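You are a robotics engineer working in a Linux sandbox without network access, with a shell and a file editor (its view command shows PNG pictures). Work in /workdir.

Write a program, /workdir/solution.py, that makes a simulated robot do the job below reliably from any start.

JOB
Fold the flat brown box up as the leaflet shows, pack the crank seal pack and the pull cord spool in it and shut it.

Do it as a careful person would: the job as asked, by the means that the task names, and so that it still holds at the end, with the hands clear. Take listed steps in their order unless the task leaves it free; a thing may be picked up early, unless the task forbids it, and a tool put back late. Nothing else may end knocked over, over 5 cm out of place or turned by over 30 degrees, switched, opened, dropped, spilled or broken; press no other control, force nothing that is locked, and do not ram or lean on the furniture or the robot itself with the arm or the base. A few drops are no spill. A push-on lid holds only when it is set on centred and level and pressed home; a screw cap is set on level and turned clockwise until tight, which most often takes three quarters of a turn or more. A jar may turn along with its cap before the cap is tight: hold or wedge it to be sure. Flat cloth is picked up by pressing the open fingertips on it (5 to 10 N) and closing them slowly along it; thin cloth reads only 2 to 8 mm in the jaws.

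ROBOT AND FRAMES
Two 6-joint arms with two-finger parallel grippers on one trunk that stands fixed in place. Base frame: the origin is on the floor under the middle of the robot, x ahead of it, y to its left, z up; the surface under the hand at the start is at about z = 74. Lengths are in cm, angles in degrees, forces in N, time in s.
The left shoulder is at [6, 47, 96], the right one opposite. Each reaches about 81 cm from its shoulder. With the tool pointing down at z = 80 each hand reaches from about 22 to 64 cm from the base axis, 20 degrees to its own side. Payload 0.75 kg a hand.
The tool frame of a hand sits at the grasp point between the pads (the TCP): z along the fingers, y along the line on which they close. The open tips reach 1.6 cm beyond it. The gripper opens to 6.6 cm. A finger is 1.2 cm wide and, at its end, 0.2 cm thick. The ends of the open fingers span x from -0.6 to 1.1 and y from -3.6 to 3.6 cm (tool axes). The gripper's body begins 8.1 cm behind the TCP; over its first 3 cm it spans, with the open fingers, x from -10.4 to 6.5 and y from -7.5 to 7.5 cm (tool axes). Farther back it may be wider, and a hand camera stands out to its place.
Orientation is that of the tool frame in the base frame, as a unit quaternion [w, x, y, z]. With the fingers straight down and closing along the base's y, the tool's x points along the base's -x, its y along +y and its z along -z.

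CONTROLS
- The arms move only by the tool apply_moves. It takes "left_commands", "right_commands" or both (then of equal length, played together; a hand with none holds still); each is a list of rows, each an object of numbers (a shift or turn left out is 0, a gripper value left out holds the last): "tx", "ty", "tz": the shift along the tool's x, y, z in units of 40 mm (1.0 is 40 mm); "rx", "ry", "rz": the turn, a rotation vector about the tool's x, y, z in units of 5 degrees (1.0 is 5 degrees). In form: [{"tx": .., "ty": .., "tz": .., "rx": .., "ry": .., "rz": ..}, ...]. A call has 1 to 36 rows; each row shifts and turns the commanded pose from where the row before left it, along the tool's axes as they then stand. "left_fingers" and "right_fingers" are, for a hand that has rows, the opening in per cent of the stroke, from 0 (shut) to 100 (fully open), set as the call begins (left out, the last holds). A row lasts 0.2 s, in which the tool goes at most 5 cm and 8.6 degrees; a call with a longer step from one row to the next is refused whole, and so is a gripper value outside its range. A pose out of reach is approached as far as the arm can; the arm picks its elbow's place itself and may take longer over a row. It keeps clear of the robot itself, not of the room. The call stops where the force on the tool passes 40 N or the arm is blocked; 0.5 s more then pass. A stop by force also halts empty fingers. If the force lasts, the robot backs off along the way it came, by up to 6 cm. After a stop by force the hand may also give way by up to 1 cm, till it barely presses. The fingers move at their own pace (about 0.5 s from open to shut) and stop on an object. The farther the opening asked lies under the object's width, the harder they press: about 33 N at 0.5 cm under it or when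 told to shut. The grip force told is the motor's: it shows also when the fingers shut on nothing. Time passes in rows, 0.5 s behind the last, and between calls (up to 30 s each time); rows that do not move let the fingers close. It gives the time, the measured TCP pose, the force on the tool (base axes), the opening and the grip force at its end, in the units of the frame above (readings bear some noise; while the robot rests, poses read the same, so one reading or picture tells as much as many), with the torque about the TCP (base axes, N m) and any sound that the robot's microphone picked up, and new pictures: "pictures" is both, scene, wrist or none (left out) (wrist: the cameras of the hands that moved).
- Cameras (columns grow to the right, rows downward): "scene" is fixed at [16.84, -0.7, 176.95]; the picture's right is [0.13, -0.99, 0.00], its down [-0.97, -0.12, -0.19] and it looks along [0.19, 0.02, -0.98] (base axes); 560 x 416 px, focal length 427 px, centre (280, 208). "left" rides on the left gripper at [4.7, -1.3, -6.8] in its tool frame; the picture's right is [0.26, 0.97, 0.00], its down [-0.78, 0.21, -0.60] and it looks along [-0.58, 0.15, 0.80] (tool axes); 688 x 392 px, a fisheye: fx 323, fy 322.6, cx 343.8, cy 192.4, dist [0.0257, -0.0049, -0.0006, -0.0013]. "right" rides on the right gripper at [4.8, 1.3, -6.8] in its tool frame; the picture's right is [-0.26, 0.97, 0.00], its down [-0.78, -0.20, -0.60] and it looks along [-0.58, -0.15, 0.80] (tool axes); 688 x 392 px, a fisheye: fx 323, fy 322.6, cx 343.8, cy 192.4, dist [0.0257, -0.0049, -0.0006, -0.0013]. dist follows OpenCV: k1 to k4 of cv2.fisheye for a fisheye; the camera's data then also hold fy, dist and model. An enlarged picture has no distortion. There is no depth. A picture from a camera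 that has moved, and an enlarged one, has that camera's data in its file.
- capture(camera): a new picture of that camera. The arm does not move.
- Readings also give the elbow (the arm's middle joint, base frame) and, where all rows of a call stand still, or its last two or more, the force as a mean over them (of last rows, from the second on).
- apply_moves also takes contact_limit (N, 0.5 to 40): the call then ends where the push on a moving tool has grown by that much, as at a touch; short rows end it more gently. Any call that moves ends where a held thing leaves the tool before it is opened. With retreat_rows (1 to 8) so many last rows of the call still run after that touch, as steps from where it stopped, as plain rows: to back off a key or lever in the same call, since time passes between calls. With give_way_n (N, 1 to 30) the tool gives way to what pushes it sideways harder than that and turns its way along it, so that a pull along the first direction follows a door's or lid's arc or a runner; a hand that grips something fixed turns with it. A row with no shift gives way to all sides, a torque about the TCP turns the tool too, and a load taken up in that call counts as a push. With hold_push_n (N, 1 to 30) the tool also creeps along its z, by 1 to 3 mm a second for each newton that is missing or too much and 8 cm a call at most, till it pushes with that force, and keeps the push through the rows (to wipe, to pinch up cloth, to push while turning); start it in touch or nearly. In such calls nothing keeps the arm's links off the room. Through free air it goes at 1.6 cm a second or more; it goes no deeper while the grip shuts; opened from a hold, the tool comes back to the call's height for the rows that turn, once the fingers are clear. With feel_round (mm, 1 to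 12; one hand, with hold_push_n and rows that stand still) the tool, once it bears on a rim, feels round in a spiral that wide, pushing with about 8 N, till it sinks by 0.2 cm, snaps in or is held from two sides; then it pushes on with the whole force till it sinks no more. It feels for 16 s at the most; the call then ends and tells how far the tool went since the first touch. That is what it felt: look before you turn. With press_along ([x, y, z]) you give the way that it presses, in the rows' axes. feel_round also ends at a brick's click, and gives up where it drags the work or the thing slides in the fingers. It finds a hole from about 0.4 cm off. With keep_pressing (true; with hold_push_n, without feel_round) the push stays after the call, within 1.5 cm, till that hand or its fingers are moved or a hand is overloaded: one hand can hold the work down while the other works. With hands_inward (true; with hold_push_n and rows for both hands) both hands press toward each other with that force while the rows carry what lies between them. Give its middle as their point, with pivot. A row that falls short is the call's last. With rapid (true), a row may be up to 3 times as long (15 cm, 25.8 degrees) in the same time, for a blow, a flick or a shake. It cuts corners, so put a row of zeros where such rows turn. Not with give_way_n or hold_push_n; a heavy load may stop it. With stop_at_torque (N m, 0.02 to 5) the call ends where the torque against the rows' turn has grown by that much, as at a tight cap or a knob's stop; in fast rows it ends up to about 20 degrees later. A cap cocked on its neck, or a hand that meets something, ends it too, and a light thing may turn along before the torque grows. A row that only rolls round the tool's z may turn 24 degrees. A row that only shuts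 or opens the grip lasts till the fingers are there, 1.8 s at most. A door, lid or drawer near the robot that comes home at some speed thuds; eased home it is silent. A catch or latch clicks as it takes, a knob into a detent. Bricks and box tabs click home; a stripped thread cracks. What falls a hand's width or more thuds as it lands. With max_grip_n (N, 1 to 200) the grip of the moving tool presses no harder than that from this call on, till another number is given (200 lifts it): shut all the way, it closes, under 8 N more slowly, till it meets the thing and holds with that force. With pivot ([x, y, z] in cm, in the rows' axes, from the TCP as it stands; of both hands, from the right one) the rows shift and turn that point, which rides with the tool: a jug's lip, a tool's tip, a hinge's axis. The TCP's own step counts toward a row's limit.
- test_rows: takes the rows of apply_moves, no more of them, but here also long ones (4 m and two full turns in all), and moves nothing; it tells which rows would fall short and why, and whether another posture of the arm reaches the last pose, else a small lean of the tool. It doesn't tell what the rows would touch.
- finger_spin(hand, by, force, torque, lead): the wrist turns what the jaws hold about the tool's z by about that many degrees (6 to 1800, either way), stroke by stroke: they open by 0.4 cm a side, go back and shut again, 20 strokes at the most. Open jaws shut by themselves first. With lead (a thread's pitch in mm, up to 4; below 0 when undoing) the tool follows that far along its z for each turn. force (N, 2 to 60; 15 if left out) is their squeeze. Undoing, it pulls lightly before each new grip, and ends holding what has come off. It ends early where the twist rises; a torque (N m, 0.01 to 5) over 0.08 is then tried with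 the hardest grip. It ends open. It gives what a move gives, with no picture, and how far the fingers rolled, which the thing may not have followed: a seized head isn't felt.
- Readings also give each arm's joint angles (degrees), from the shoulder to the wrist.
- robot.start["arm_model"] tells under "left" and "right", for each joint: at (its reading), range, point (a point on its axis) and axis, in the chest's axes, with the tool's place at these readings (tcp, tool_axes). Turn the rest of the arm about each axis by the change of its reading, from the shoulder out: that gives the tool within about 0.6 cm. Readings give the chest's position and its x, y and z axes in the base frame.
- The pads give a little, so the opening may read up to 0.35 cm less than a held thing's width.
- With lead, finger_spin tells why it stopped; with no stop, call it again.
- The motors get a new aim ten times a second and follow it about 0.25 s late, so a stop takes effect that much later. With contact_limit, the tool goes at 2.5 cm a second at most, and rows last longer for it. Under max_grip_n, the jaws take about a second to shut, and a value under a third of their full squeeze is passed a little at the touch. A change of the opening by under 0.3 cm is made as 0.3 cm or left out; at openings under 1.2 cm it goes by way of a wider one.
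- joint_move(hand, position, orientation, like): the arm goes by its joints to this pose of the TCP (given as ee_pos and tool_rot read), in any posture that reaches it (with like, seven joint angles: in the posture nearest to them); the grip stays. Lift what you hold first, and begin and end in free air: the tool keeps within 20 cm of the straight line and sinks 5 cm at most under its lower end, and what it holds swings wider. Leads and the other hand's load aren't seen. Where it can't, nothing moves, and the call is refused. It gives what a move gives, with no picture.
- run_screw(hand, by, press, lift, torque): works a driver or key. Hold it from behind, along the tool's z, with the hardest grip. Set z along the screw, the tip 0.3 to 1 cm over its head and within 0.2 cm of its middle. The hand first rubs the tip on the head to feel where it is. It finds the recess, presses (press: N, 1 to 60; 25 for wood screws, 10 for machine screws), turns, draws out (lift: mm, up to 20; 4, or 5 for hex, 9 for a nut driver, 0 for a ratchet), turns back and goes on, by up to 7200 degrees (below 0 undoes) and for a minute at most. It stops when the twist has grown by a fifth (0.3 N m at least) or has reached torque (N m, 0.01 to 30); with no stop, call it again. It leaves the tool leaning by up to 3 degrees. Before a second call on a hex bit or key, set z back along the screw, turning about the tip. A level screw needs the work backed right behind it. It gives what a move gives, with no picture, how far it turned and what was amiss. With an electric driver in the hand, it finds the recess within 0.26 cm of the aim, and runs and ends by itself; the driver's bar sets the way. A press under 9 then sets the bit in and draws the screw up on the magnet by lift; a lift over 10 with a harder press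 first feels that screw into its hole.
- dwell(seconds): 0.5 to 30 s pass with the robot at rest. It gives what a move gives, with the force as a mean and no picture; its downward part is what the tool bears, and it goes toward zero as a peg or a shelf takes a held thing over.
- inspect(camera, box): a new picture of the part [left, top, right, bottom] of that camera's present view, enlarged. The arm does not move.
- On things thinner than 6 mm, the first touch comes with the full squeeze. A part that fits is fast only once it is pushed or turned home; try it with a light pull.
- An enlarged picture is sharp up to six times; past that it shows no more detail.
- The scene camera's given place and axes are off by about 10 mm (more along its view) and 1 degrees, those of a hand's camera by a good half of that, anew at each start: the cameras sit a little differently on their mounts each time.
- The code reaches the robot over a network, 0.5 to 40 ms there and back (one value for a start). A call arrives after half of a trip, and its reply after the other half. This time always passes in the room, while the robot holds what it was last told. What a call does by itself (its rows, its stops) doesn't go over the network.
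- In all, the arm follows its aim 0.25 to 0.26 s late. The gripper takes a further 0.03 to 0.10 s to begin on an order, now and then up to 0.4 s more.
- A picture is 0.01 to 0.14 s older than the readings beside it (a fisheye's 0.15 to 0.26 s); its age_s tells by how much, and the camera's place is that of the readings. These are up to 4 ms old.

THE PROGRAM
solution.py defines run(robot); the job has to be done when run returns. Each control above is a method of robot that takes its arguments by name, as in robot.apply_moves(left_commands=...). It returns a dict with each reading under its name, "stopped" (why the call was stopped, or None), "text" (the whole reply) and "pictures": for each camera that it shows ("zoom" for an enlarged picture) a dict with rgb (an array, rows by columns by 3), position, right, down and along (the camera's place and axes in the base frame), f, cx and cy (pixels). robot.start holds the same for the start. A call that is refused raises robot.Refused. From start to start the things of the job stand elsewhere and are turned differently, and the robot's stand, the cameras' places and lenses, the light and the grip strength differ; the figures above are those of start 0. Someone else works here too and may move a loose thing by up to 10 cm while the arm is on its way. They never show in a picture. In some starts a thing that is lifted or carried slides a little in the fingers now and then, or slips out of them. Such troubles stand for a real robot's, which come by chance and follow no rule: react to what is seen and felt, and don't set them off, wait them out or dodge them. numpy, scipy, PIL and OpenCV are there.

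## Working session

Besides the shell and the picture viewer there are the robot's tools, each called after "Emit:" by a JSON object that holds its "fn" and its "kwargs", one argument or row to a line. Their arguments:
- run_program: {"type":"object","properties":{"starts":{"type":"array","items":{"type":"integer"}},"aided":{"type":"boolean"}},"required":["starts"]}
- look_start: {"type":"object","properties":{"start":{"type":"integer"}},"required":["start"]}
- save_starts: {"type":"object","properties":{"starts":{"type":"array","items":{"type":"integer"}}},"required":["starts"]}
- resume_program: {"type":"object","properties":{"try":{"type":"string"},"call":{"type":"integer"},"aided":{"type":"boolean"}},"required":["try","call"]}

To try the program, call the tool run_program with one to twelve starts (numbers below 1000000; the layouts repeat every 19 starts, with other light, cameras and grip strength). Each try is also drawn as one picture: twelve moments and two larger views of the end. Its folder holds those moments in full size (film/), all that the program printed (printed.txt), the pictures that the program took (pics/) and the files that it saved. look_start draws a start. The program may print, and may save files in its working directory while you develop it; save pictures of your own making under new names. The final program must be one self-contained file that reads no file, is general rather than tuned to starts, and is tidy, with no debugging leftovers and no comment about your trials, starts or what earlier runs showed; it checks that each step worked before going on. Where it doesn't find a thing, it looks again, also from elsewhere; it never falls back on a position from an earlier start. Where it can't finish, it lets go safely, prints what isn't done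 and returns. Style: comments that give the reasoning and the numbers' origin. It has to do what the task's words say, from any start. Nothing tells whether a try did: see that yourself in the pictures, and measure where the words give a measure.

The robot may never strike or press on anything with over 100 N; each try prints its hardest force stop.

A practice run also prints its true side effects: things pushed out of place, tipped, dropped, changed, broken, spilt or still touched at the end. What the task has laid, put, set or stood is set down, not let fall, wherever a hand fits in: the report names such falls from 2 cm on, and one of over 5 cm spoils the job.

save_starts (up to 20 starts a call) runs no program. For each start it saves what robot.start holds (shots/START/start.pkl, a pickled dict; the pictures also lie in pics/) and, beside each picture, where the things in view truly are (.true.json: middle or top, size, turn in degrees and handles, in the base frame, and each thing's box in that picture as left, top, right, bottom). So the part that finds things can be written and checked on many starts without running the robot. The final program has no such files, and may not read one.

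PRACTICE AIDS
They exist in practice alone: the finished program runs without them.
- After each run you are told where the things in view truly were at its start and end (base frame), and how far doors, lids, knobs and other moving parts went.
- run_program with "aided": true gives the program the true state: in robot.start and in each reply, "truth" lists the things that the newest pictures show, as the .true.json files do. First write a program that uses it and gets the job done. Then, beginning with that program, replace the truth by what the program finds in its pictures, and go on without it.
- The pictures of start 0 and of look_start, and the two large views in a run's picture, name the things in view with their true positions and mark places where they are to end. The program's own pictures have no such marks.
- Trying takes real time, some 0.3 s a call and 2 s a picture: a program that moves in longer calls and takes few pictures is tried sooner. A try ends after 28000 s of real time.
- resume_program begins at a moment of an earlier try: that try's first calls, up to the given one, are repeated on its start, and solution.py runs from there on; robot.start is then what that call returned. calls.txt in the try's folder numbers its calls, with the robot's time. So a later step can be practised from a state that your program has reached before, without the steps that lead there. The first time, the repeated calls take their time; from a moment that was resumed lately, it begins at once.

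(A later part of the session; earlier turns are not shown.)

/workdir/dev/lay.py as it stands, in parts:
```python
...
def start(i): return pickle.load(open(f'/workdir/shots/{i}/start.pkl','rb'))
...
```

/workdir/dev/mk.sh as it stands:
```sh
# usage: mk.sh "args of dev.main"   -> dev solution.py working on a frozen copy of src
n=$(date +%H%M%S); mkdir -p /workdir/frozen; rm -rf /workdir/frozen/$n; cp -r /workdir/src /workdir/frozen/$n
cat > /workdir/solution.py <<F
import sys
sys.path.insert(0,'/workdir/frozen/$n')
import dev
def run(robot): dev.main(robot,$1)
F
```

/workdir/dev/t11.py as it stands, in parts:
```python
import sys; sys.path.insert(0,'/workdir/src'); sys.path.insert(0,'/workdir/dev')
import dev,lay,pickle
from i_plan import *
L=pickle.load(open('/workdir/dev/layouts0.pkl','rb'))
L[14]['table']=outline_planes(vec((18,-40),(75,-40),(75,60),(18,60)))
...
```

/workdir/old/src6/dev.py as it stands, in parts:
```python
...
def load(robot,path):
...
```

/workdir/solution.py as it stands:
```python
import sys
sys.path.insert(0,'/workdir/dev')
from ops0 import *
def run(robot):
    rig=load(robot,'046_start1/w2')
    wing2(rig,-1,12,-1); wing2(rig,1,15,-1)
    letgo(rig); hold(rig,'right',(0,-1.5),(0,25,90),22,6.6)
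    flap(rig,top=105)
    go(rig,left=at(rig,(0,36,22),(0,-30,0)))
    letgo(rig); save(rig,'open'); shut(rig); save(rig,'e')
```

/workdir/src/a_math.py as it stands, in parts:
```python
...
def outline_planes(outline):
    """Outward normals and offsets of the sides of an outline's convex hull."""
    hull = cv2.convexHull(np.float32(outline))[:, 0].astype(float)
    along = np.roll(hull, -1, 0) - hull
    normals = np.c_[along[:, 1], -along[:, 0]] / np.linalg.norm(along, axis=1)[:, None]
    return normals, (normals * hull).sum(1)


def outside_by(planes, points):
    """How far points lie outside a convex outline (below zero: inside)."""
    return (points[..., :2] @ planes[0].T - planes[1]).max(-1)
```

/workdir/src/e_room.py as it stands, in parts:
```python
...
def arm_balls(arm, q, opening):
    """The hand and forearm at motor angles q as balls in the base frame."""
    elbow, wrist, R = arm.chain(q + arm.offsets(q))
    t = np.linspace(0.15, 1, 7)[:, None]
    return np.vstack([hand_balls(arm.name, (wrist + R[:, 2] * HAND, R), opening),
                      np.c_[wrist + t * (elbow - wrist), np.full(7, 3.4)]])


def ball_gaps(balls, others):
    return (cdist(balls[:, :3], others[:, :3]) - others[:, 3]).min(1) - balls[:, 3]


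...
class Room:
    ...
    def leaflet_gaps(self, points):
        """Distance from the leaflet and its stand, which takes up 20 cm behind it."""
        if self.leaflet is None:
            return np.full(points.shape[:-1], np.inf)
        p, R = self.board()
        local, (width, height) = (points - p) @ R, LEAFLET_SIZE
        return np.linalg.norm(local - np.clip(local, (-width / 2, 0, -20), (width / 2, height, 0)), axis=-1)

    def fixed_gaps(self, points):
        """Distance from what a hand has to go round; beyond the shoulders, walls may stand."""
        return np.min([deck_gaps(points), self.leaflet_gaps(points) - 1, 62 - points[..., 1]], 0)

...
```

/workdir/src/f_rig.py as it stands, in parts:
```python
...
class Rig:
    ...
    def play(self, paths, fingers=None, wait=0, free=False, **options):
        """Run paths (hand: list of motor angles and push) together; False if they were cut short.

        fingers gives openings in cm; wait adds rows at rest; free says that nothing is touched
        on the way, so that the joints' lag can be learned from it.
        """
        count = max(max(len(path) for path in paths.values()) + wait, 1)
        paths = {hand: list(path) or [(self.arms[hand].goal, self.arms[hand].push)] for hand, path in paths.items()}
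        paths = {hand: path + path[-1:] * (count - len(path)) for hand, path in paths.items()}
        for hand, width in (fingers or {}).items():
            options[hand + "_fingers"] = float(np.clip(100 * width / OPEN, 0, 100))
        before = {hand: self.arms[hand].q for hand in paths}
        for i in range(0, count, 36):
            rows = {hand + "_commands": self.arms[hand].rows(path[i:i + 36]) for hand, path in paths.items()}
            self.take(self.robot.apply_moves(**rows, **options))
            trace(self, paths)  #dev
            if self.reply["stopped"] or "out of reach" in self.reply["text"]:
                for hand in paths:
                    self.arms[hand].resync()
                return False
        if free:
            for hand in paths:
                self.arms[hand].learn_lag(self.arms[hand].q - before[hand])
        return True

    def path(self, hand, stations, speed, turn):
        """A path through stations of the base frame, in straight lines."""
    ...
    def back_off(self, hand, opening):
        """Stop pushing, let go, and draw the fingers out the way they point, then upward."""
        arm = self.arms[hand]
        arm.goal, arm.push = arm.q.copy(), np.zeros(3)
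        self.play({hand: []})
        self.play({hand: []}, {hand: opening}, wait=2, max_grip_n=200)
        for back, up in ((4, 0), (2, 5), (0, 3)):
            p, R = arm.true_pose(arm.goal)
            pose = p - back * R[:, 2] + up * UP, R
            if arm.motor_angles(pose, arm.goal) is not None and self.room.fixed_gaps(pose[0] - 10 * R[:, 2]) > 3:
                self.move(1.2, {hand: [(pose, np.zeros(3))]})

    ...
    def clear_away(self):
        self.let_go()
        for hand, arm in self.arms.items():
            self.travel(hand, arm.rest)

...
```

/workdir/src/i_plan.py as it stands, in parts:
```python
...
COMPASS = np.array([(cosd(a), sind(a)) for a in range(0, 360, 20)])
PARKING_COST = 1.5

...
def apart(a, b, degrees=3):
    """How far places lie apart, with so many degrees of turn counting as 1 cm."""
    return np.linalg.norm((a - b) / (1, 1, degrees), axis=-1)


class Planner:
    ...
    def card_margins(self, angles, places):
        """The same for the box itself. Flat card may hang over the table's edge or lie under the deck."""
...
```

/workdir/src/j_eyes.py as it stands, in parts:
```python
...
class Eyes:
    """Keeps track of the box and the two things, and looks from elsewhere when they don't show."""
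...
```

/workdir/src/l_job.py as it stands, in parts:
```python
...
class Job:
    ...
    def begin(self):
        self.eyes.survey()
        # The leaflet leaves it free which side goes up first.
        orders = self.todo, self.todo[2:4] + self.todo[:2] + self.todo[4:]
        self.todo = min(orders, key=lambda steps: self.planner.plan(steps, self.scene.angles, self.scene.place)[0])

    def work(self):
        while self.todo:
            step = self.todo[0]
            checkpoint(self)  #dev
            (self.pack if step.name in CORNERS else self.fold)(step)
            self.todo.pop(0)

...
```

```bash
cd /workdir && cat > dev/dry.py <<'E'
"""dry run: perfect arms, no pictures.  dry.py [-v] [-p seed] layouts..."""
import sys,builtins,os,pickle,traceback
sys.path[:0]=['/workdir/src','/workdir/dev']
import dev,lay,l_job
from l_job import *
L=pickle.load(open('/workdir/dev/layouts0.pkl','rb'))
L[14]['table']=outline_planes(vec((18,-40),(75,-40),(75,60),(18,60)))
args=sys.argv[1:]; V='-v' in args; args=[a for a in args if a!='-v']
class RB:
    class Refused(Exception): pass
    def __init__(s,i): s.start=lay.start(i); s.n=0; s.t=0; s.k={}
    def apply_moves(s,**k):
        s.n+=1; s.k=k; s.t+=.5+.2*len(k.get('left_commands') or k['right_commands']); return {'time_s':s.t,'text':'','stopped':None}
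def take(self,reply):
    self.reply=reply
    for h,a in self.arms.items():
        a.q=a.goal.copy(); a.read_pose=a.fk(a.q)
        if h+'_fingers' in self.robot.k: a.opening=self.robot.k[h+'_fingers']*.066
Rig.take=take; Arm.learn_lag=lambda *a:None
real=Rig.perform
def perform(self,act,place):
    a=copy.copy(act); a.legs=[(s,p,o,{k:v for k,v in op.items() if k!='grip'}) for s,p,o,op in act.legs]; real(self,a,place)
    if any(op.get('max_grip_n')==13 for *_,op in act.legs): self.clicks+=2
Rig.perform=perform
def views(self,*c): self.robot.t+=.5; self.robot.pics+=len(c); return list(c)
RB.pics=0; Rig.views=views
def recognise(self,views,r=None):
    self.scene.cov=np.diag(np.minimum(np.diag(self.scene.cov),.01 if len(views)<2 or not '-m' in FL else 4)); return True
Eyes.recognise=recognise; Eyes.spot=lambda self,name,views,share=0: self.room.things[name]
FL=[a for a in args if a=='-m']; args=[a for a in args if a!='-m']
def tracer(rig,paths):
    n=len(next(iter(paths.values()))); w=[99,99,99]
    for i in range(0,n,2):
        B={h:arm_balls(a,paths[h][i][0] if h in paths else a.goal,a.opening) for h,a in rig.arms.items()}
        w[0]=min(w[0],ball_gaps(B['left'],B['right']).min())
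        for h in paths:
            b=B[h]; w[1]=min(w[1],(rig.room.fixed_gaps(b[:,:3])-b[:,3]).min()); w[2]=min(w[2],(b[:,2]-b[:,3])[b[:,3]>0].min()-TABLE)
    if w[0]<.7 or w[1]<.1 or w[2]<.5: out.append('  TIGHT %s hands %.1f fixed %.1f table %.1f %s'%(job.todo[0].name if job.todo else '',*w,list(paths)))
builtins.trace=tracer
def log(*a):
    if a[0] in('SLIDE','CARRY','TROUBLE') or V: out.append('  '+' '.join(map(str,a))[:200])
builtins.log=log; builtins.checkpoint=lambda j: V and out.append('STEP '+j.todo[0].name)
for a in args:
    i,*seed=map(int,a.split(':')); l=copy.deepcopy(L[i]); out=[]; t=time.process_time()
    job=Job(RB(i)); r=job.room; r.table,r.leaflet,r.things=l['table'],l['leaflet'],l['things']; job.scene.state[PLACE]=l['place']
    if seed:
        rng=np.random.default_rng(seed[0]*100+i)
        for _ in range(999):
            P=l['place']+np.r_[rng.uniform(-7,7,2),rng.uniform(-15,15)]; T={n:p+np.r_[rng.uniform(-7,7,2),rng.uniform(-60,60)] for n,p in l['things'].items()}; r.things=T
            m,lo=job.planner.card_margins(job.scene.angles,P[None])
            if m[0]>0 and lo.min()>-.5 and all(outside_by(r.table,p)<-5 and r.leaflet_gaps(vec(*p[:2],74))>6 and p[0]>24 for p in T.values()) and apart(*T.values(),1e9)>9: break
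        job.scene.state[PLACE]=P
    print('==',a,job.scene.place,list(r.things.values()))
    Eyes.survey=lambda self: self.rig.clear_away()
    try: job.begin(); job.work(); job.rig.clear_away()
    except Exception as e: out.append('FAIL '+(repr(e) if isinstance(e,Trouble) else traceback.format_exc()))
    print('\n'.join(out)); print('   left',len(job.todo),'calls',job.rig.robot.n,'t %.0f pics %d cpu %.0f'%(job.rig.robot.t,job.rig.robot.pics,time.process_time()-t),flush=True)
E
timeout 550 python3 dev/dry.py -v 1 2>&1 | tail -120
```

```text
== 1 [32.  11.5  2. ] [array([ 30.2, -30.9,  -1. ]), array([ 34.4, -18.1, -73. ])]
STEP lift the far side
  PLAN 4.45 [32.  11.5  2. ] ('pull cord spool',) [0.2   inf  inf  inf 0.28  inf  inf  inf 0.36  inf  inf  inf 0.44  inf  inf  inf]
  CARRY pull cord spool right 0 [ 34.4 -18.1   0. ] [ 41.5 -33.5   0. ]
  PLAN 2.95 [32.  11.5  2. ] () [0.2   inf  inf  inf 0.28  inf  inf  inf 0.36  inf  inf  inf 0.44  inf  inf  inf]
  WAY 0 left 0.19969930081421516
  RESULT lift the far side True 32.0
STEP fold up the far side
  PLAN 2.76 [32.  11.5  2. ] () [0.2   inf  inf  inf 0.28  inf  inf  inf 0.36  inf  inf  inf 0.44  inf  inf  inf]
  WAY 0 left 0.19969930081421516
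  RESULT fold up the far side True 88.0
STEP lift the near side
  PLAN 2.96 [41.  -6.  -7.5] () [inf inf inf inf inf inf inf inf inf inf inf inf inf inf inf inf]
  SLIDE [32.  11.5  2. ] -> [41.  -6.  -7.5] [41.  -6.  -7.5] 30 [('left', array([ 0.41, 11.41,  1.85])), ('right', array([  0.41, -11.41,   1.85]))] []
  PLAN 1.56 [41.  -6.  -7.5] () [0.06 0.5   inf 0.37 0.13 0.58  inf  inf 0.56 0.66  inf  inf 0.68 0.74  inf  inf]
  WAY 0 left 0.059287664097863506
  RESULT lift the near side True 32.0
STEP fold up the near side
  PLAN 1.5 [41.  -6.  -7.5] () [0.01  inf  inf  inf 0.09 0.58  inf 0.79 0.45 0.66  inf  inf 0.57 0.74  inf  inf]
  WAY 0 left 0.006507440988301325
  RESULT fold up the near side True 88.0
STEP fold in the far front ear
  PLAN 1.49 [41.  -6.  -7.5] () [ inf  inf 0.04  inf  inf  inf 0.12  inf]
  WAY 2 right 0.04
  RESULT fold in the far front ear True 87.0
STEP fold in the near front ear
  PLAN 1.45 [41.  -6.  -7.5] () [ inf  inf 0.04  inf  inf  inf 0.12  inf]
  WAY 2 right 0.04
  RESULT fold in the near front ear True 87.0
STEP fold in the far back ear
  PLAN 1.6 [33.5  0.  -7.5] () [inf inf inf inf inf inf inf inf]
  SLIDE [41.  -6.  -7.5] -> [33.5  0.  -7.5] [33.5  0.  -7.5] 15 [('left', array([-8.87,  1.59,  6.5 ]))] []
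  PLAN 0.41 [33.5  0.  -7.5] () [ inf 0.09  inf  inf  inf  inf  inf  inf]
  WAY 1 left 0.08665418164787951
  RESULT fold in the far back ear True 87.0
STEP fold in the near back ear
  PLAN 0.32 [33.5  0.  -7.5] () [ inf 0.09  inf  inf  inf  inf  inf  inf]
  WAY 1 left 0.08665418164787951
  RESULT fold in the near back ear True 87.0
STEP lift the front wall's edge
  PLAN 0.24 [33.5  0.  -7.5] () [0.]
  WAY 0 right 0.0
  RESULT lift the front wall's edge True 1.7
STEP stand the front wall up
  PLAN 0.24 [33.5  0.  -7.5] () [0.]
  WAY 0 right 0.0
  RESULT stand the front wall up True 45.0
STEP roll the front wall over the ears
  PLAN 0.24 [33.5  0.  -7.5] () [0.]
  WAY 0 right 0.0
  RESULT roll the front wall over the ears True 2
STEP lift the lid's edge
  PLAN 0.24 [33.5  0.  -7.5] () [0.   0.39  inf  inf]
  WAY 0 left 0.0
  RESULT lift the lid's edge True 1.4
STEP stand the back wall up
  PLAN 0.24 [33.5  0.  -7.5] () [0.   0.39  inf  inf]
  WAY 0 left 0.0
  RESULT stand the back wall up True 36.0
STEP turn up the far wing
  PLAN 0.24 [33.5  0.  -7.5] () [ inf  inf  inf  inf 0.08 0.1  0.12 0.15]
  WAY 4 left 0.08
  RESULT turn up the far wing True 65.0
STEP fold in the far wing
  PLAN 0.16 [33.5  0.  -7.5] () [0.   0.02 0.04 0.07 0.08 0.1  0.12 0.15]
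  WAY 0 left 0.0
  RESULT fold in the far wing True 94.5
STEP turn up the near wing
  PLAN 0.16 [33.5  0.  -7.5] () [0.11 0.13 0.15 0.17  inf  inf  inf  inf]
  WAY 0 left 0.10722417045991275
  RESULT turn up the near wing True 65.0
STEP fold in the near wing
  PLAN 0.05 [33.5  0.  -7.5] () [0.   0.02 0.04 0.07 0.15 0.17 0.19 0.21]
  WAY 0 left 0.0009340393267876281
  RESULT fold in the near wing True 94.5
STEP fold in the lid's flap
  PLAN 0.05 [33.5  0.  -7.5] () [0.01 0.03 0.06 0.1  0.08 0.1  0.14 0.18  inf  inf  inf  inf]
  WAY 0 left 0.009320296703085058
  RESULT fold in the lid's flap True 57.0
STEP crank seal pack
  PLAN 0.04 [33.5  0.  -7.5] () [0.   0.03 0.04  inf  inf 0.1 ]
  CARRY crank seal pack right 0 [ 30.2 -30.9  -1. ] [31.17  0.71 82.5 ]
  PACKED crank seal pack [-2.4  0.4  0. ] 0.0
STEP pull cord spool
  PLAN 0.04 [33.5  0.  -7.5] () [0.1  0.08 0.04  inf  inf 0.1 ]
  CARRY pull cord spool right 0 [ 41.5 -33.5 180. ] [ 37.39  -0.31 172.5 ]
  PACKED pull cord spool [3.9 0.2 0. ] 0.0
STEP shut the lid
  PLAN 0.0 [33.5  0.  -7.5] () [0.   0.02]
  WAY 0 left 0.0
  RESULT shut the lid True 180.0
   left 0 calls 236 t 571 pics 121 cpu 36
```

```bash
cd /workdir && sed -i 's/^PARKING_COST = 1.5/PARKING_COST = 2.0/' src/i_plan.py && sh dev/mk.sh "" && cat solution.py && (python3 dev/dry.py 0 2 3 4 5 6 7 8 9 10 11 12 13 14 15 16 17 18 > /tmp/dry_all.txt 2>&1 &)
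```

```text
import sys
sys.path.insert(0,'/workdir/frozen/130927')
import dev
def run(robot): dev.main(robot,)
```

Emit:
{"fn": "run_program", "kwargs": {
  "starts": [1,3,9],
  "aided": true
}}

```text
start 1: the program ran to its end; ended at 63 s after 26 calls; force stops 0; side effects: none; picture: runs/049_start1/film.png
truly, at the start (base frame, cm): flat brown box middle [32.0, 11.5, 74.1], turned 2.0 degrees; crank seal pack middle [30.2, -30.9, 74.9], turned -1.0 degrees; flat brown box inside top [32.0, 11.6, 74.3], turned 2.0 degrees; pull cord spool middle [34.4, -18.1, 75.0], turned -73.0 degrees; flat brown box front wall middle [32.4, 0.9, 74.1], turned to -0.0 degrees (shut 90.0, open 0.0); flat brown box wall top middle [32.4, -2.3, 74.1], turned to -0.0 degrees (shut 90.0, open 0.0); flat brown box left front ear middle [20.8, 0.9, 74.1], turned to -0.0 degrees (shut 90.0, open 0.0); flat brown box left side middle [20.5, 11.1, 74.1], turned to -0.0 degrees (shut 90.0, open 0.0); flat brown box inner wall middle [32.5, -5.5, 74.1], turned to -0.0 degrees (shut 90.0, open 0.0); flat brown box right front ear middle [43.9, 1.5, 74.1], turned to -0.0 degrees (shut 90.0, open 0.0); flat brown box right side middle [43.6, 11.8, 74.1], turned to -0.0 degrees (shut 90.0, open 0.0); flat brown box back wall middle [31.7, 22.0, 74.1], turned to -0.0 degrees (shut 90.0, open 0.0); flat brown box left back ear middle [20.2, 21.4, 74.1], turned to 0.0 degrees (shut 90.0, open 0.0); flat brown box right back ear middle [43.3, 22.1, 74.1], turned to 0.0 degrees (shut 90.0, open 0.0); flat brown box lid middle [31.4, 32.1, 74.1], turned to 0.0 degrees (shut 90.0, open 0.0); flat brown box left lid wing middle [21.0, 32.1, 74.1], turned to 0.0 degrees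 (shut 90.0, open 0.0)
truly, at the end (base frame, cm): flat brown box middle [32.0, 11.5, 74.1], turned 2.0 degrees; flat brown box inside top [32.0, 11.6, 74.3], turned 2.0 degrees; pull cord spool middle [34.4, -18.1, 75.0], turned -73.0 degrees; flat brown box left front ear middle [20.8, 0.9, 74.1], turned to -0.0 degrees (shut 90.0, open 0.0); flat brown box inner wall middle [32.5, -5.5, 74.1], turned to -0.0 degrees (shut 90.0, open 0.0); flat brown box wall top middle [32.4, -2.3, 74.1], turned to -0.0 degrees (shut 90.0, open 0.0); flat brown box front wall middle [32.4, 0.9, 74.1], turned to -0.0 degrees (shut 90.0, open 0.0); flat brown box left side middle [20.5, 11.1, 74.1], turned to -0.0 degrees (shut 90.0, open 0.0); flat brown box right front ear middle [43.9, 1.5, 74.1], turned to -0.0 degrees (shut 90.0, open 0.0); flat brown box right side middle [43.6, 11.8, 74.1], turned to -0.0 degrees (shut 90.0, open 0.0); flat brown box left back ear middle [20.2, 21.4, 74.1], turned to 0.0 degrees (shut 90.0, open 0.0); flat brown box back wall middle [31.7, 22.0, 74.1], turned to -0.0 degrees (shut 90.0, open 0.0); flat brown box lid middle [31.4, 32.1, 74.1], turned to 0.0 degrees (shut 90.0, open 0.0); flat brown box lid flap middle [31.2, 41.7, 74.1], turned to 0.0 degrees (shut 90.0, open 0.0); flat brown box left lid wing middle [21.0, 32.1, 74.1], turned to 0.0 degrees (shut 90.0, open 0.0); flat brown box right lid wing middle [41.8, 32.7, 74.1], turned to 0.0 degrees (shut 90.0, open 0.0)
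truly, parts that move: flat brown box front wall turns from 90 (shut) to 0 (open) degrees: -0 at the start, -0 to -0 on the way, -0 at the end; flat brown box wall top turns from 90 (shut) to 0 (open) degrees: -0 at the start, -0 to -0 on the way, -0 at the end; flat brown box left front ear turns from 90 (shut) to 0 (open) degrees: -0 at the start, -0 to -0 on the way, -0 at the end; flat brown box left side turns from 90 (shut) to 0 (open) degrees: -0 at the start, -0 to -0 on the way, -0 at the end; flat brown box inner wall turns from 90 (shut) to 0 (open) degrees: -0 at the start, -0 to -0 on the way, -0 at the end; flat brown box right front ear turns from 90 (shut) to 0 (open) degrees: -0 at the start, -0 to -0 on the way, -0 at the end; flat brown box right side turns from 90 (shut) to 0 (open) degrees: -0 at the start, -0 to -0 on the way, -0 at the end; flat brown box back wall turns from 90 (shut) to 0 (open) degrees: -0 at the start, -0 to -0 on the way, -0 at the end
e(views, WIDE_REACHES)
                    ~~~~~~~~~~~~~~^^^^^^^^^^^^^^^^^^^^^
  File "/workdir/frozen/130927/j_eyes.py", line 101, in recognise
    state, cov, fitting = scene.fit(views, reaches, scene.search(views, backdrops, surprise > 0))
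                                                    ~~~~~~~~~~~~^^^^^^^^^^^^^^^^^^^^^^^^^^^^^^^^
  File "/workdir/frozen/130927/e_scene.py", line 173, in search
    state = climb(score, state, steps, 2)
  File "/workdir/frozen/130927/a_math.py", line 115, in climb
    if max(scores) <= best:
       ~~~^^^^^^^^
ValueError: max() iterable argument is empty

start 3: the program ran to its end; ended at 69 s after 28 calls; force stops 0; side effects: none; picture: runs/049_start3/film.png
truly, at the start (base frame, cm): flat brown box middle [30.8, 4.0, 74.1], turned 22.0 degrees; crank seal pack middle [26.7, -27.8, 74.9], turned 113.0 degrees; flat brown box inside top [30.7, 4.2, 74.3], turned 22.0 degrees; pull cord spool middle [47.9, -21.7, 75.0], turned 159.0 degrees; flat brown box right side middle [41.5, 8.4, 74.1], turned to -0.0 degrees (shut 90.0, open 0.0); flat brown box back wall middle [26.8, 13.8, 74.1], turned to -0.0 degrees (shut 90.0, open 0.0); flat brown box right back ear middle [37.6, 17.9, 74.1], turned to 0.0 degrees (shut 90.0, open 0.0); flat brown box front wall middle [34.8, -5.7, 74.1], turned to -0.0 degrees (shut 90.0, open 0.0); flat brown box right front ear middle [45.4, -1.0, 74.1], turned to -0.0 degrees (shut 90.0, open 0.0); flat brown box inner wall middle [37.3, -11.7, 74.1], turned to -0.0 degrees (shut 90.0, open 0.0); flat brown box wall top middle [36.1, -8.7, 74.1], turned to -0.0 degrees (shut 90.0, open 0.0); flat brown box left side middle [20.1, -0.4, 74.1], turned to -0.0 degrees (shut 90.0, open 0.0); flat brown box left back ear middle [16.2, 9.1, 74.1], turned to 0.0 degrees (shut 90.0, open 0.0); flat brown box lid middle [23.0, 23.1, 74.1], turned to -0.0 degrees (shut 90.0, open 0.0); flat brown box left front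 ear middle [24.0, -9.8, 74.1], turned to -0.0 degrees (shut 90.0, open 0.0); flat brown box right lid wing middle [32.4, 27.4, 74.1], turned to 0.0 degrees (shut 90.0, open 0.0)
truly, at the end (base frame, cm): flat brown box middle [30.8, 4.0, 74.1], turned 22.0 degrees; crank seal pack middle [26.7, -27.8, 74.9], turned 113.0 degrees; flat brown box inside top [30.7, 4.2, 74.3], turned 22.0 degrees; pull cord spool middle [47.9, -21.7, 75.0], turned 159.0 degrees; flat brown box inner wall middle [37.3, -11.7, 74.1], turned to -0.0 degrees (shut 90.0, open 0.0); flat brown box wall top middle [36.1, -8.7, 74.1], turned to -0.0 degrees (shut 90.0, open 0.0); flat brown box left front ear middle [24.0, -9.8, 74.1], turned to -0.0 degrees (shut 90.0, open 0.0); flat brown box front wall middle [34.8, -5.7, 74.1], turned to -0.0 degrees (shut 90.0, open 0.0); flat brown box right front ear middle [45.4, -1.0, 74.1], turned to -0.0 degrees (shut 90.0, open 0.0); flat brown box left side middle [20.1, -0.4, 74.1], turned to -0.0 degrees (shut 90.0, open 0.0); flat brown box right side middle [41.5, 8.4, 74.1], turned to -0.0 degrees (shut 90.0, open 0.0); flat brown box left back ear middle [16.2, 9.1, 74.1], turned to 0.0 degrees (shut 90.0, open 0.0); flat brown box right lid wing middle [32.4, 27.4, 74.1], turned to 0.0 degrees (shut 90.0, open 0.0); flat brown box back wall middle [26.8, 13.8, 74.1], turned to -0.0 degrees (shut 90.0, open 0.0); flat brown box lid flap middle [19.3, 32.0, 74.1], turned to 0.0 degrees (shut 90.0, open 0.0); flat brown box lid middle [23.0, 23.1, 74.1], turned to -0.0 degrees (shut 90.0, open 0.0)
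truly, parts that move: flat brown box right side turns from 90 (shut) to 0 (open) degrees: -0 at the start, -0 to -0 on the way, -0 at the end; flat brown box back wall turns from 90 (shut) to 0 (open) degrees: -0 at the start, -0 to -0 on the way, -0 at the end; flat brown box right back ear turns from 90 (shut) to 0 (open) degrees: 0 at the start, 0 to 0 on the way, 0 at the end; flat brown box front wall turns from 90 (shut) to 0 (open) degrees: -0 at the start, -0 to -0 on the way, -0 at the end; flat brown box right front ear turns from 90 (shut) to 0 (open) degrees: -0 at the start, -0 to -0 on the way, -0 at the end; flat brown box inner wall turns from 90 (shut) to 0 (open) degrees: -0 at the start, -0 to -0 on the way, -0 at the end; flat brown box wall top turns from 90 (shut) to 0 (open) degrees: -0 at the start, -0 to -0 on the way, -0 at the end; flat brown box left side turns from 90 (shut) to 0 (open) degrees: -0 at the start, -0 to -0 on the way, -0 at the end
e(views, WIDE_REACHES)
                    ~~~~~~~~~~~~~~^^^^^^^^^^^^^^^^^^^^^
  File "/workdir/frozen/130927/j_eyes.py", line 101, in recognise
    state, cov, fitting = scene.fit(views, reaches, scene.search(views, backdrops, surprise > 0))
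                                                    ~~~~~~~~~~~~^^^^^^^^^^^^^^^^^^^^^^^^^^^^^^^^
  File "/workdir/frozen/130927/e_scene.py", line 173, in search
    state = climb(score, state, steps, 2)
  File "/workdir/frozen/130927/a_math.py", line 115, in climb
    if max(scores) <= best:
       ~~~^^^^^^^^
ValueError: max() iterable argument is empty

start 9: the program ran to its end; ended at 62 s after 26 calls; force stops 0; side effects: none; picture: runs/049_start9/film.png
truly, at the start (base frame, cm): flat brown box middle [34.0, -1.9, 74.1], turned -17.0 degrees; crank seal pack middle [52.0, -24.9, 74.9], turned -6.0 degrees; flat brown box inside top [34.0, -1.7, 74.3], turned -17.0 degrees; pull cord spool middle [25.4, -29.8, 75.0], turned -65.0 degrees; flat brown box left side middle [22.9, 1.4, 74.1], turned to -0.0 degrees (shut 90.0, open 0.0); flat brown box left back ear middle [25.8, 11.3, 74.1], turned to 0.0 degrees (shut 90.0, open 0.0); flat brown box back wall middle [37.0, 8.3, 74.1], turned to -0.0 degrees (shut 90.0, open 0.0); flat brown box left front ear middle [20.0, -8.4, 74.1], turned to -0.0 degrees (shut 90.0, open 0.0); flat brown box front wall middle [30.9, -12.0, 74.1], turned to -0.0 degrees (shut 90.0, open 0.0); flat brown box wall top middle [30.0, -15.1, 74.1], turned to -0.0 degrees (shut 90.0, open 0.0); flat brown box right side middle [45.1, -5.2, 74.1], turned to -0.0 degrees (shut 90.0, open 0.0); flat brown box inner wall middle [29.1, -18.2, 74.1], turned to -0.0 degrees (shut 90.0, open 0.0); flat brown box right back ear middle [48.0, 4.6, 74.1], turned to 0.0 degrees (shut 90.0, open 0.0); flat brown box right front ear middle [42.1, -15.0, 74.1], turned to -0.0 degrees (shut 90.0, open 0.0); flat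 brown box lid middle [39.9, 17.9, 74.1], turned to 0.0 degrees (shut 90.0, open 0.0); flat brown box left lid wing middle [30.0, 21.2, 74.1], turned to 0.0 degrees (shut 90.0, open 0.0)
truly, at the end (base frame, cm): flat brown box middle [34.0, -1.9, 74.1], turned -17.0 degrees; crank seal pack middle [52.0, -24.9, 74.9], turned -6.0 degrees; flat brown box inside top [34.0, -1.7, 74.3], turned -17.0 degrees; pull cord spool middle [25.4, -29.8, 75.0], turned -65.0 degrees; flat brown box left front ear middle [20.0, -8.4, 74.1], turned to -0.0 degrees (shut 90.0, open 0.0); flat brown box inner wall middle [29.1, -18.2, 74.1], turned to -0.0 degrees (shut 90.0, open 0.0); flat brown box wall top middle [30.0, -15.1, 74.1], turned to -0.0 degrees (shut 90.0, open 0.0); flat brown box front wall middle [30.9, -12.0, 74.1], turned to -0.0 degrees (shut 90.0, open 0.0); flat brown box left side middle [22.9, 1.4, 74.1], turned to -0.0 degrees (shut 90.0, open 0.0); flat brown box right front ear middle [42.1, -15.0, 74.1], turned to -0.0 degrees (shut 90.0, open 0.0); flat brown box left back ear middle [25.8, 11.3, 74.1], turned to 0.0 degrees (shut 90.0, open 0.0); flat brown box right side middle [45.1, -5.2, 74.1], turned to -0.0 degrees (shut 90.0, open 0.0); flat brown box back wall middle [37.0, 8.3, 74.1], turned to -0.0 degrees (shut 90.0, open 0.0); flat brown box left lid wing middle [30.0, 21.2, 74.1], turned to 0.0 degrees (shut 90.0, open 0.0); flat brown box lid flap middle [42.6, 27.1, 74.1], turned to 0.0 degrees (shut 90.0, open 0.0); flat brown box right back ear middle [48.0, 4.6, 74.1], turned to 0.0 degrees (shut 90.0, open 0.0)
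truly, parts that move: flat brown box left side turns from 90 (shut) to 0 (open) degrees: -0 at the start, -0 to -0 on the way, -0 at the end; flat brown box left back ear turns from 90 (shut) to 0 (open) degrees: 0 at the start, 0 to 0 on the way, 0 at the end; flat brown box back wall turns from 90 (shut) to 0 (open) degrees: -0 at the start, -0 to -0 on the way, -0 at the end; flat brown box left front ear turns from 90 (shut) to 0 (open) degrees: -0 at the start, -0 to -0 on the way, -0 at the end; flat brown box front wall turns from 90 (shut) to 0 (open) degrees: -0 at the start, -0 to -0 on the way, -0 at the end; flat brown box wall top turns from 90 (shut) to 0 (open) degrees: -0 at the start, -0 to -0 on the way, -0 at the end; flat brown box right side turns from 90 (shut) to 0 (open) degrees: -0 at the start, -0 to -0 on the way, -0 at the end; flat brown box inner wall turns from 90 (shut) to 0 (open) degrees: -0 at the start, -0 to -0 on the way, -0 at the end
e(views, WIDE_REACHES)
                    ~~~~~~~~~~~~~~^^^^^^^^^^^^^^^^^^^^^
  File "/workdir/frozen/130927/j_eyes.py", line 101, in recognise
    state, cov, fitting = scene.fit(views, reaches, scene.search(views, backdrops, surprise > 0))
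                                                    ~~~~~~~~~~~~^^^^^^^^^^^^^^^^^^^^^^^^^^^^^^^^
  File "/workdir/frozen/130927/e_scene.py", line 173, in search
    state = climb(score, state, steps, 2)
  File "/workdir/frozen/130927/a_math.py", line 115, in climb
    if max(scores) <= best:
       ~~~^^^^^^^^
ValueError: max() iterable argument is empty
```

```bash
cd /workdir && wc -l src/*.py && cat /tmp/dry_all.txt | tail -60
```

```text
   153 src/a_math.py
   192 src/b_arm.py
   153 src/c_cam.py
   175 src/d_card.py
    94 src/dev.py
   120 src/e_find.py
    96 src/e_room.py
   188 src/e_scene.py
   268 src/f_rig.py
   286 src/g_acts.py
   126 src/h_steps.py
   148 src/i_plan.py
   168 src/j_eyes.py
   174 src/k_move.py
   153 src/l_job.py
  2494 total
  SLIDE [44.1 25.6 21. ] -> [ 29.    8.  -22.5] [44.1 25.6 21. ] 1 None []
  SLIDE [44.1 25.6 21. ] -> [ 33.5   6.  -37.5] [44.1 25.6 21. ] 1 None []
  SLIDE [44.1 25.6 21. ] -> [30.5 -6.  37.5] [44.1 25.6 21. ] 1 None []
  SLIDE [44.1 25.6 21. ] -> [ 30.5   2.  -22.5] [44.1 25.6 21. ] 1 None []
  SLIDE [44.1 25.6 21. ] -> [ 33.5   0.  -15. ] [44.1 25.6 21. ] 1 None []
  SLIDE [44.1 25.6 21. ] -> [30.5 10.   7.5] [44.1 25.6 21. ] 1 None []
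  SLIDE [44.1 25.6 21. ] -> [ 36.5  12.  -15. ] [44.1 25.6 21. ] 1 None []
  SLIDE [44.1 25.6 21. ] -> [32. -4. 15.] [44.1 25.6 21. ] 1 None []
  SLIDE [44.1 25.6 21. ] -> [32. -8. 30.] [44.1 25.6 21. ] 1 None []
  SLIDE [44.1 25.6 21. ] -> [29.  8. 45.] [44.1 25.6 21. ] 1 None []
  SLIDE [44.1 25.6 21. ] -> [ 30.5  12.  -22.5] [44.1 25.6 21. ] 1 None []
  SLIDE [44.1 25.6 21. ] -> [ 30.5   6.  -45. ] [44.1 25.6 21. ] 1 None []
  SLIDE [44.1 25.6 21. ] -> [ 30.5  14.  -30. ] [44.1 25.6 21. ] 1 None []
  SLIDE [44.1 25.6 21. ] -> [32.  20.  -7.5] [44.1 25.6 21. ] 1 None []
  TROUBLE no place found for the box from which to lift the far side
FAIL Trouble('failed to lift the far side')
   left 21 calls 11 t 28 pics 12 cpu 62
== 3 [30.8  4.  22. ] [array([ 26.7, -27.8, 113. ]), array([ 47.9, -21.7, 159. ])]
  SLIDE [30.8  4.  22. ] -> [39.5  4.  22.5] [39.5  4.  22.5] 14 [('left', array([8.87, 2.41, 6.5 ]))] []
  SLIDE [39.5  4.  22.5] -> [35.   2.  -7.5] [35.   2.  -7.5] 17 [('left', array([-8.87,  1.59,  6.5 ]))] []
  CARRY crank seal pack right 0 [ 26.7 -27.8 293. ] [ 32.67   2.71 262.5 ]
  CARRY pull cord spool right -15 [ 47.9 -21.7 180. ] [ 38.89   1.69 172.5 ]
   left 0 calls 225 t 556 pics 114 cpu 17
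== 4 [33.   7.2  9. ] [array([ 44. , -25.8,  48. ]), array([ 31.3, -23.2,  32. ])]
Trouble: no place found for the box from which to lift the near side
  SLIDE [33.   7.2  9. ] -> [38.  0. 15.] [38.  0. 15.] 14 [('left', array([ 0.41, 11.41,  1.85])), ('right', array([  0.41, -11.41,   1.85]))] []
  TROUBLE no place found for the box from which to lift the near side
  SLIDE [38.  0. 15.] -> [33.5 16.   7.5] [33.5 16.   7.5] 26 [('left', array([-8.87,  1.59,  6.5 ]))] []
  SLIDE [33.5 16.   7.5] -> [36.5  4.   7.5] [36.5  4.   7.5] 19 [('left', array([8.87, 2.41, 6.5 ]))] []
  SLIDE [36.5  4.   7.5] -> [35.   0.  -7.5] [35.   0.  -7.5] 11 [('left', array([-8.87,  1.59,  6.5 ]))] []
  CARRY crank seal pack right 0 [ 44.  -25.8  48. ] [32.67  0.71 82.5 ]
  CARRY pull cord spool right -15 [ 31.3 -23.2 180. ] [ 38.89  -0.31 172.5 ]
  TIGHT pull cord spool hands 51.5 fixed -0.2 table 5.6 ['right']
  TIGHT pull cord spool hands 52.2 fixed -0.6 table 5.2 ['right']
   left 0 calls 250 t 617 pics 129 cpu 19
== 5 [37.3 10.1 -1. ] [array([ 42.9, -27.1, 149. ]), array([ 41.2, -16.9, -87. ])]
  SLIDE [37.3 10.1 -1. ] -> [ 39.5   4.  -37.5] [ 39.5   4.  -37.5] 21 [('left', array([ 0.41, 11.41,  1.85])), ('right', array([  0.41, -11.41,   1.85]))] []
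  SLIDE [ 39.5   4.  -37.5] -> [38.   8.  -7.5] [38.   8.  -7.5] 23 [('left', array([-8.87,  1.59,  6.5 ]))] []
  SLIDE [38.   8.  -7.5] -> [35.   0.  -7.5] [35.   0.  -7.5] 14 [('left', array([-8.87,  1.59,  6.5 ]))] []
  CARRY crank seal pack right 0 [ 42.9 -27.1 329. ] [ 32.67   0.71 262.5 ]
  CARRY pull cord spool right -15 [ 41.2 -16.9 180. ] [ 38.89  -0.31 172.5 ]
   left 0 calls 238 t 591 pics 122 cpu 19
== 6 [ 28.7   2.8 -16. ] [array([ 52.1, -11.7,  59. ]), array([ 45.9, -24.3,  31. ])]
  SLIDE [ 28.7   2.8 -16. ] -> [32.  8. 15.] [32.  8. 15.] 19 [('left', array([ 0.73, 11.53,  1.69])), ('right', array([  0.73, -11.53,   1.69]))] []
  SLIDE [32.  8. 15.] -> [39.5 12.  15. ] [39.5 12.  15. ] 14 [('left', array([8.87, 2.41, 6.5 ]))] []
  SLIDE [39.5 12.  15. ] -> [35.   0.   7.5] [35.   0.   7.5] 20 [('left', array([-8.87,  1.59,  6.5 ]))] ['crank seal pack']
  CARRY crank seal pack right -15 [ 52.1 -11.7 239. ] [ 59. -21. 240.]
  SLIDE [39.5 12.  15. ] -> [36.5  0.   7.5] [36.5  0.   7.5] 20 [('left', array([-8.87,  1.59,  6.5 ]))] []
  SLIDE [36.5  0.   7.5] -> [ 45.5 -10.   37.5] [ 45.5 -10.   37.5] 25 [('right', array([-8.87, -2.41,  6.5 ]))] []
  SLIDE [ 45.5 -10.   37.5] -> [39.5 -8.   0. ] [39.5 -8.   0. ] 22 [('right', array([-8.87, -2.41,  6.5 ]))] []
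  CARRY crank seal pack right 15 [ 59. -21. 420.] [ 37.1  -7.6 450. ]
  CARRY pull cord spool right 0 [ 45.9 -24.3 180. ] [ 43.4  -7.8 180. ]
   left 0 calls 258 t 642 pics 135 cpu 27
== 7 [39.4 12.2 11. ] [array([ 49.7, -25.6, -62. ]), array([ 38.9, -16.1, 154. ])]
  SLIDE [39.4 12.2 11. ] -> [36.5 18.  15. ] [36.5 18.  15. ] 11 [('left', array([8.87, 2.41, 6.5 ]))] []
  SLIDE [36.5 18.  15. ] -> [38. 10. 15.] [38. 10. 15.] 13 [('left', array([8.87, 2.41, 6.5 ]))] []
  SLIDE [38. 10. 15.] -> [35.   0.  -7.5] [35.   0.  -7.5] 20 [('left', array([-8.87,  1.59,  6.5 ]))] []
  CARRY crank seal pack right 0 [ 49.7 -25.6 -62. ] [ 32.67   0.71 -97.5 ]
  CARRY pull cord spool right -15 [ 38.9 -16.1 180. ] [ 38.89  -0.31 172.5 ]
   left 0 calls 238 t 588 pics 122 cpu 18
```

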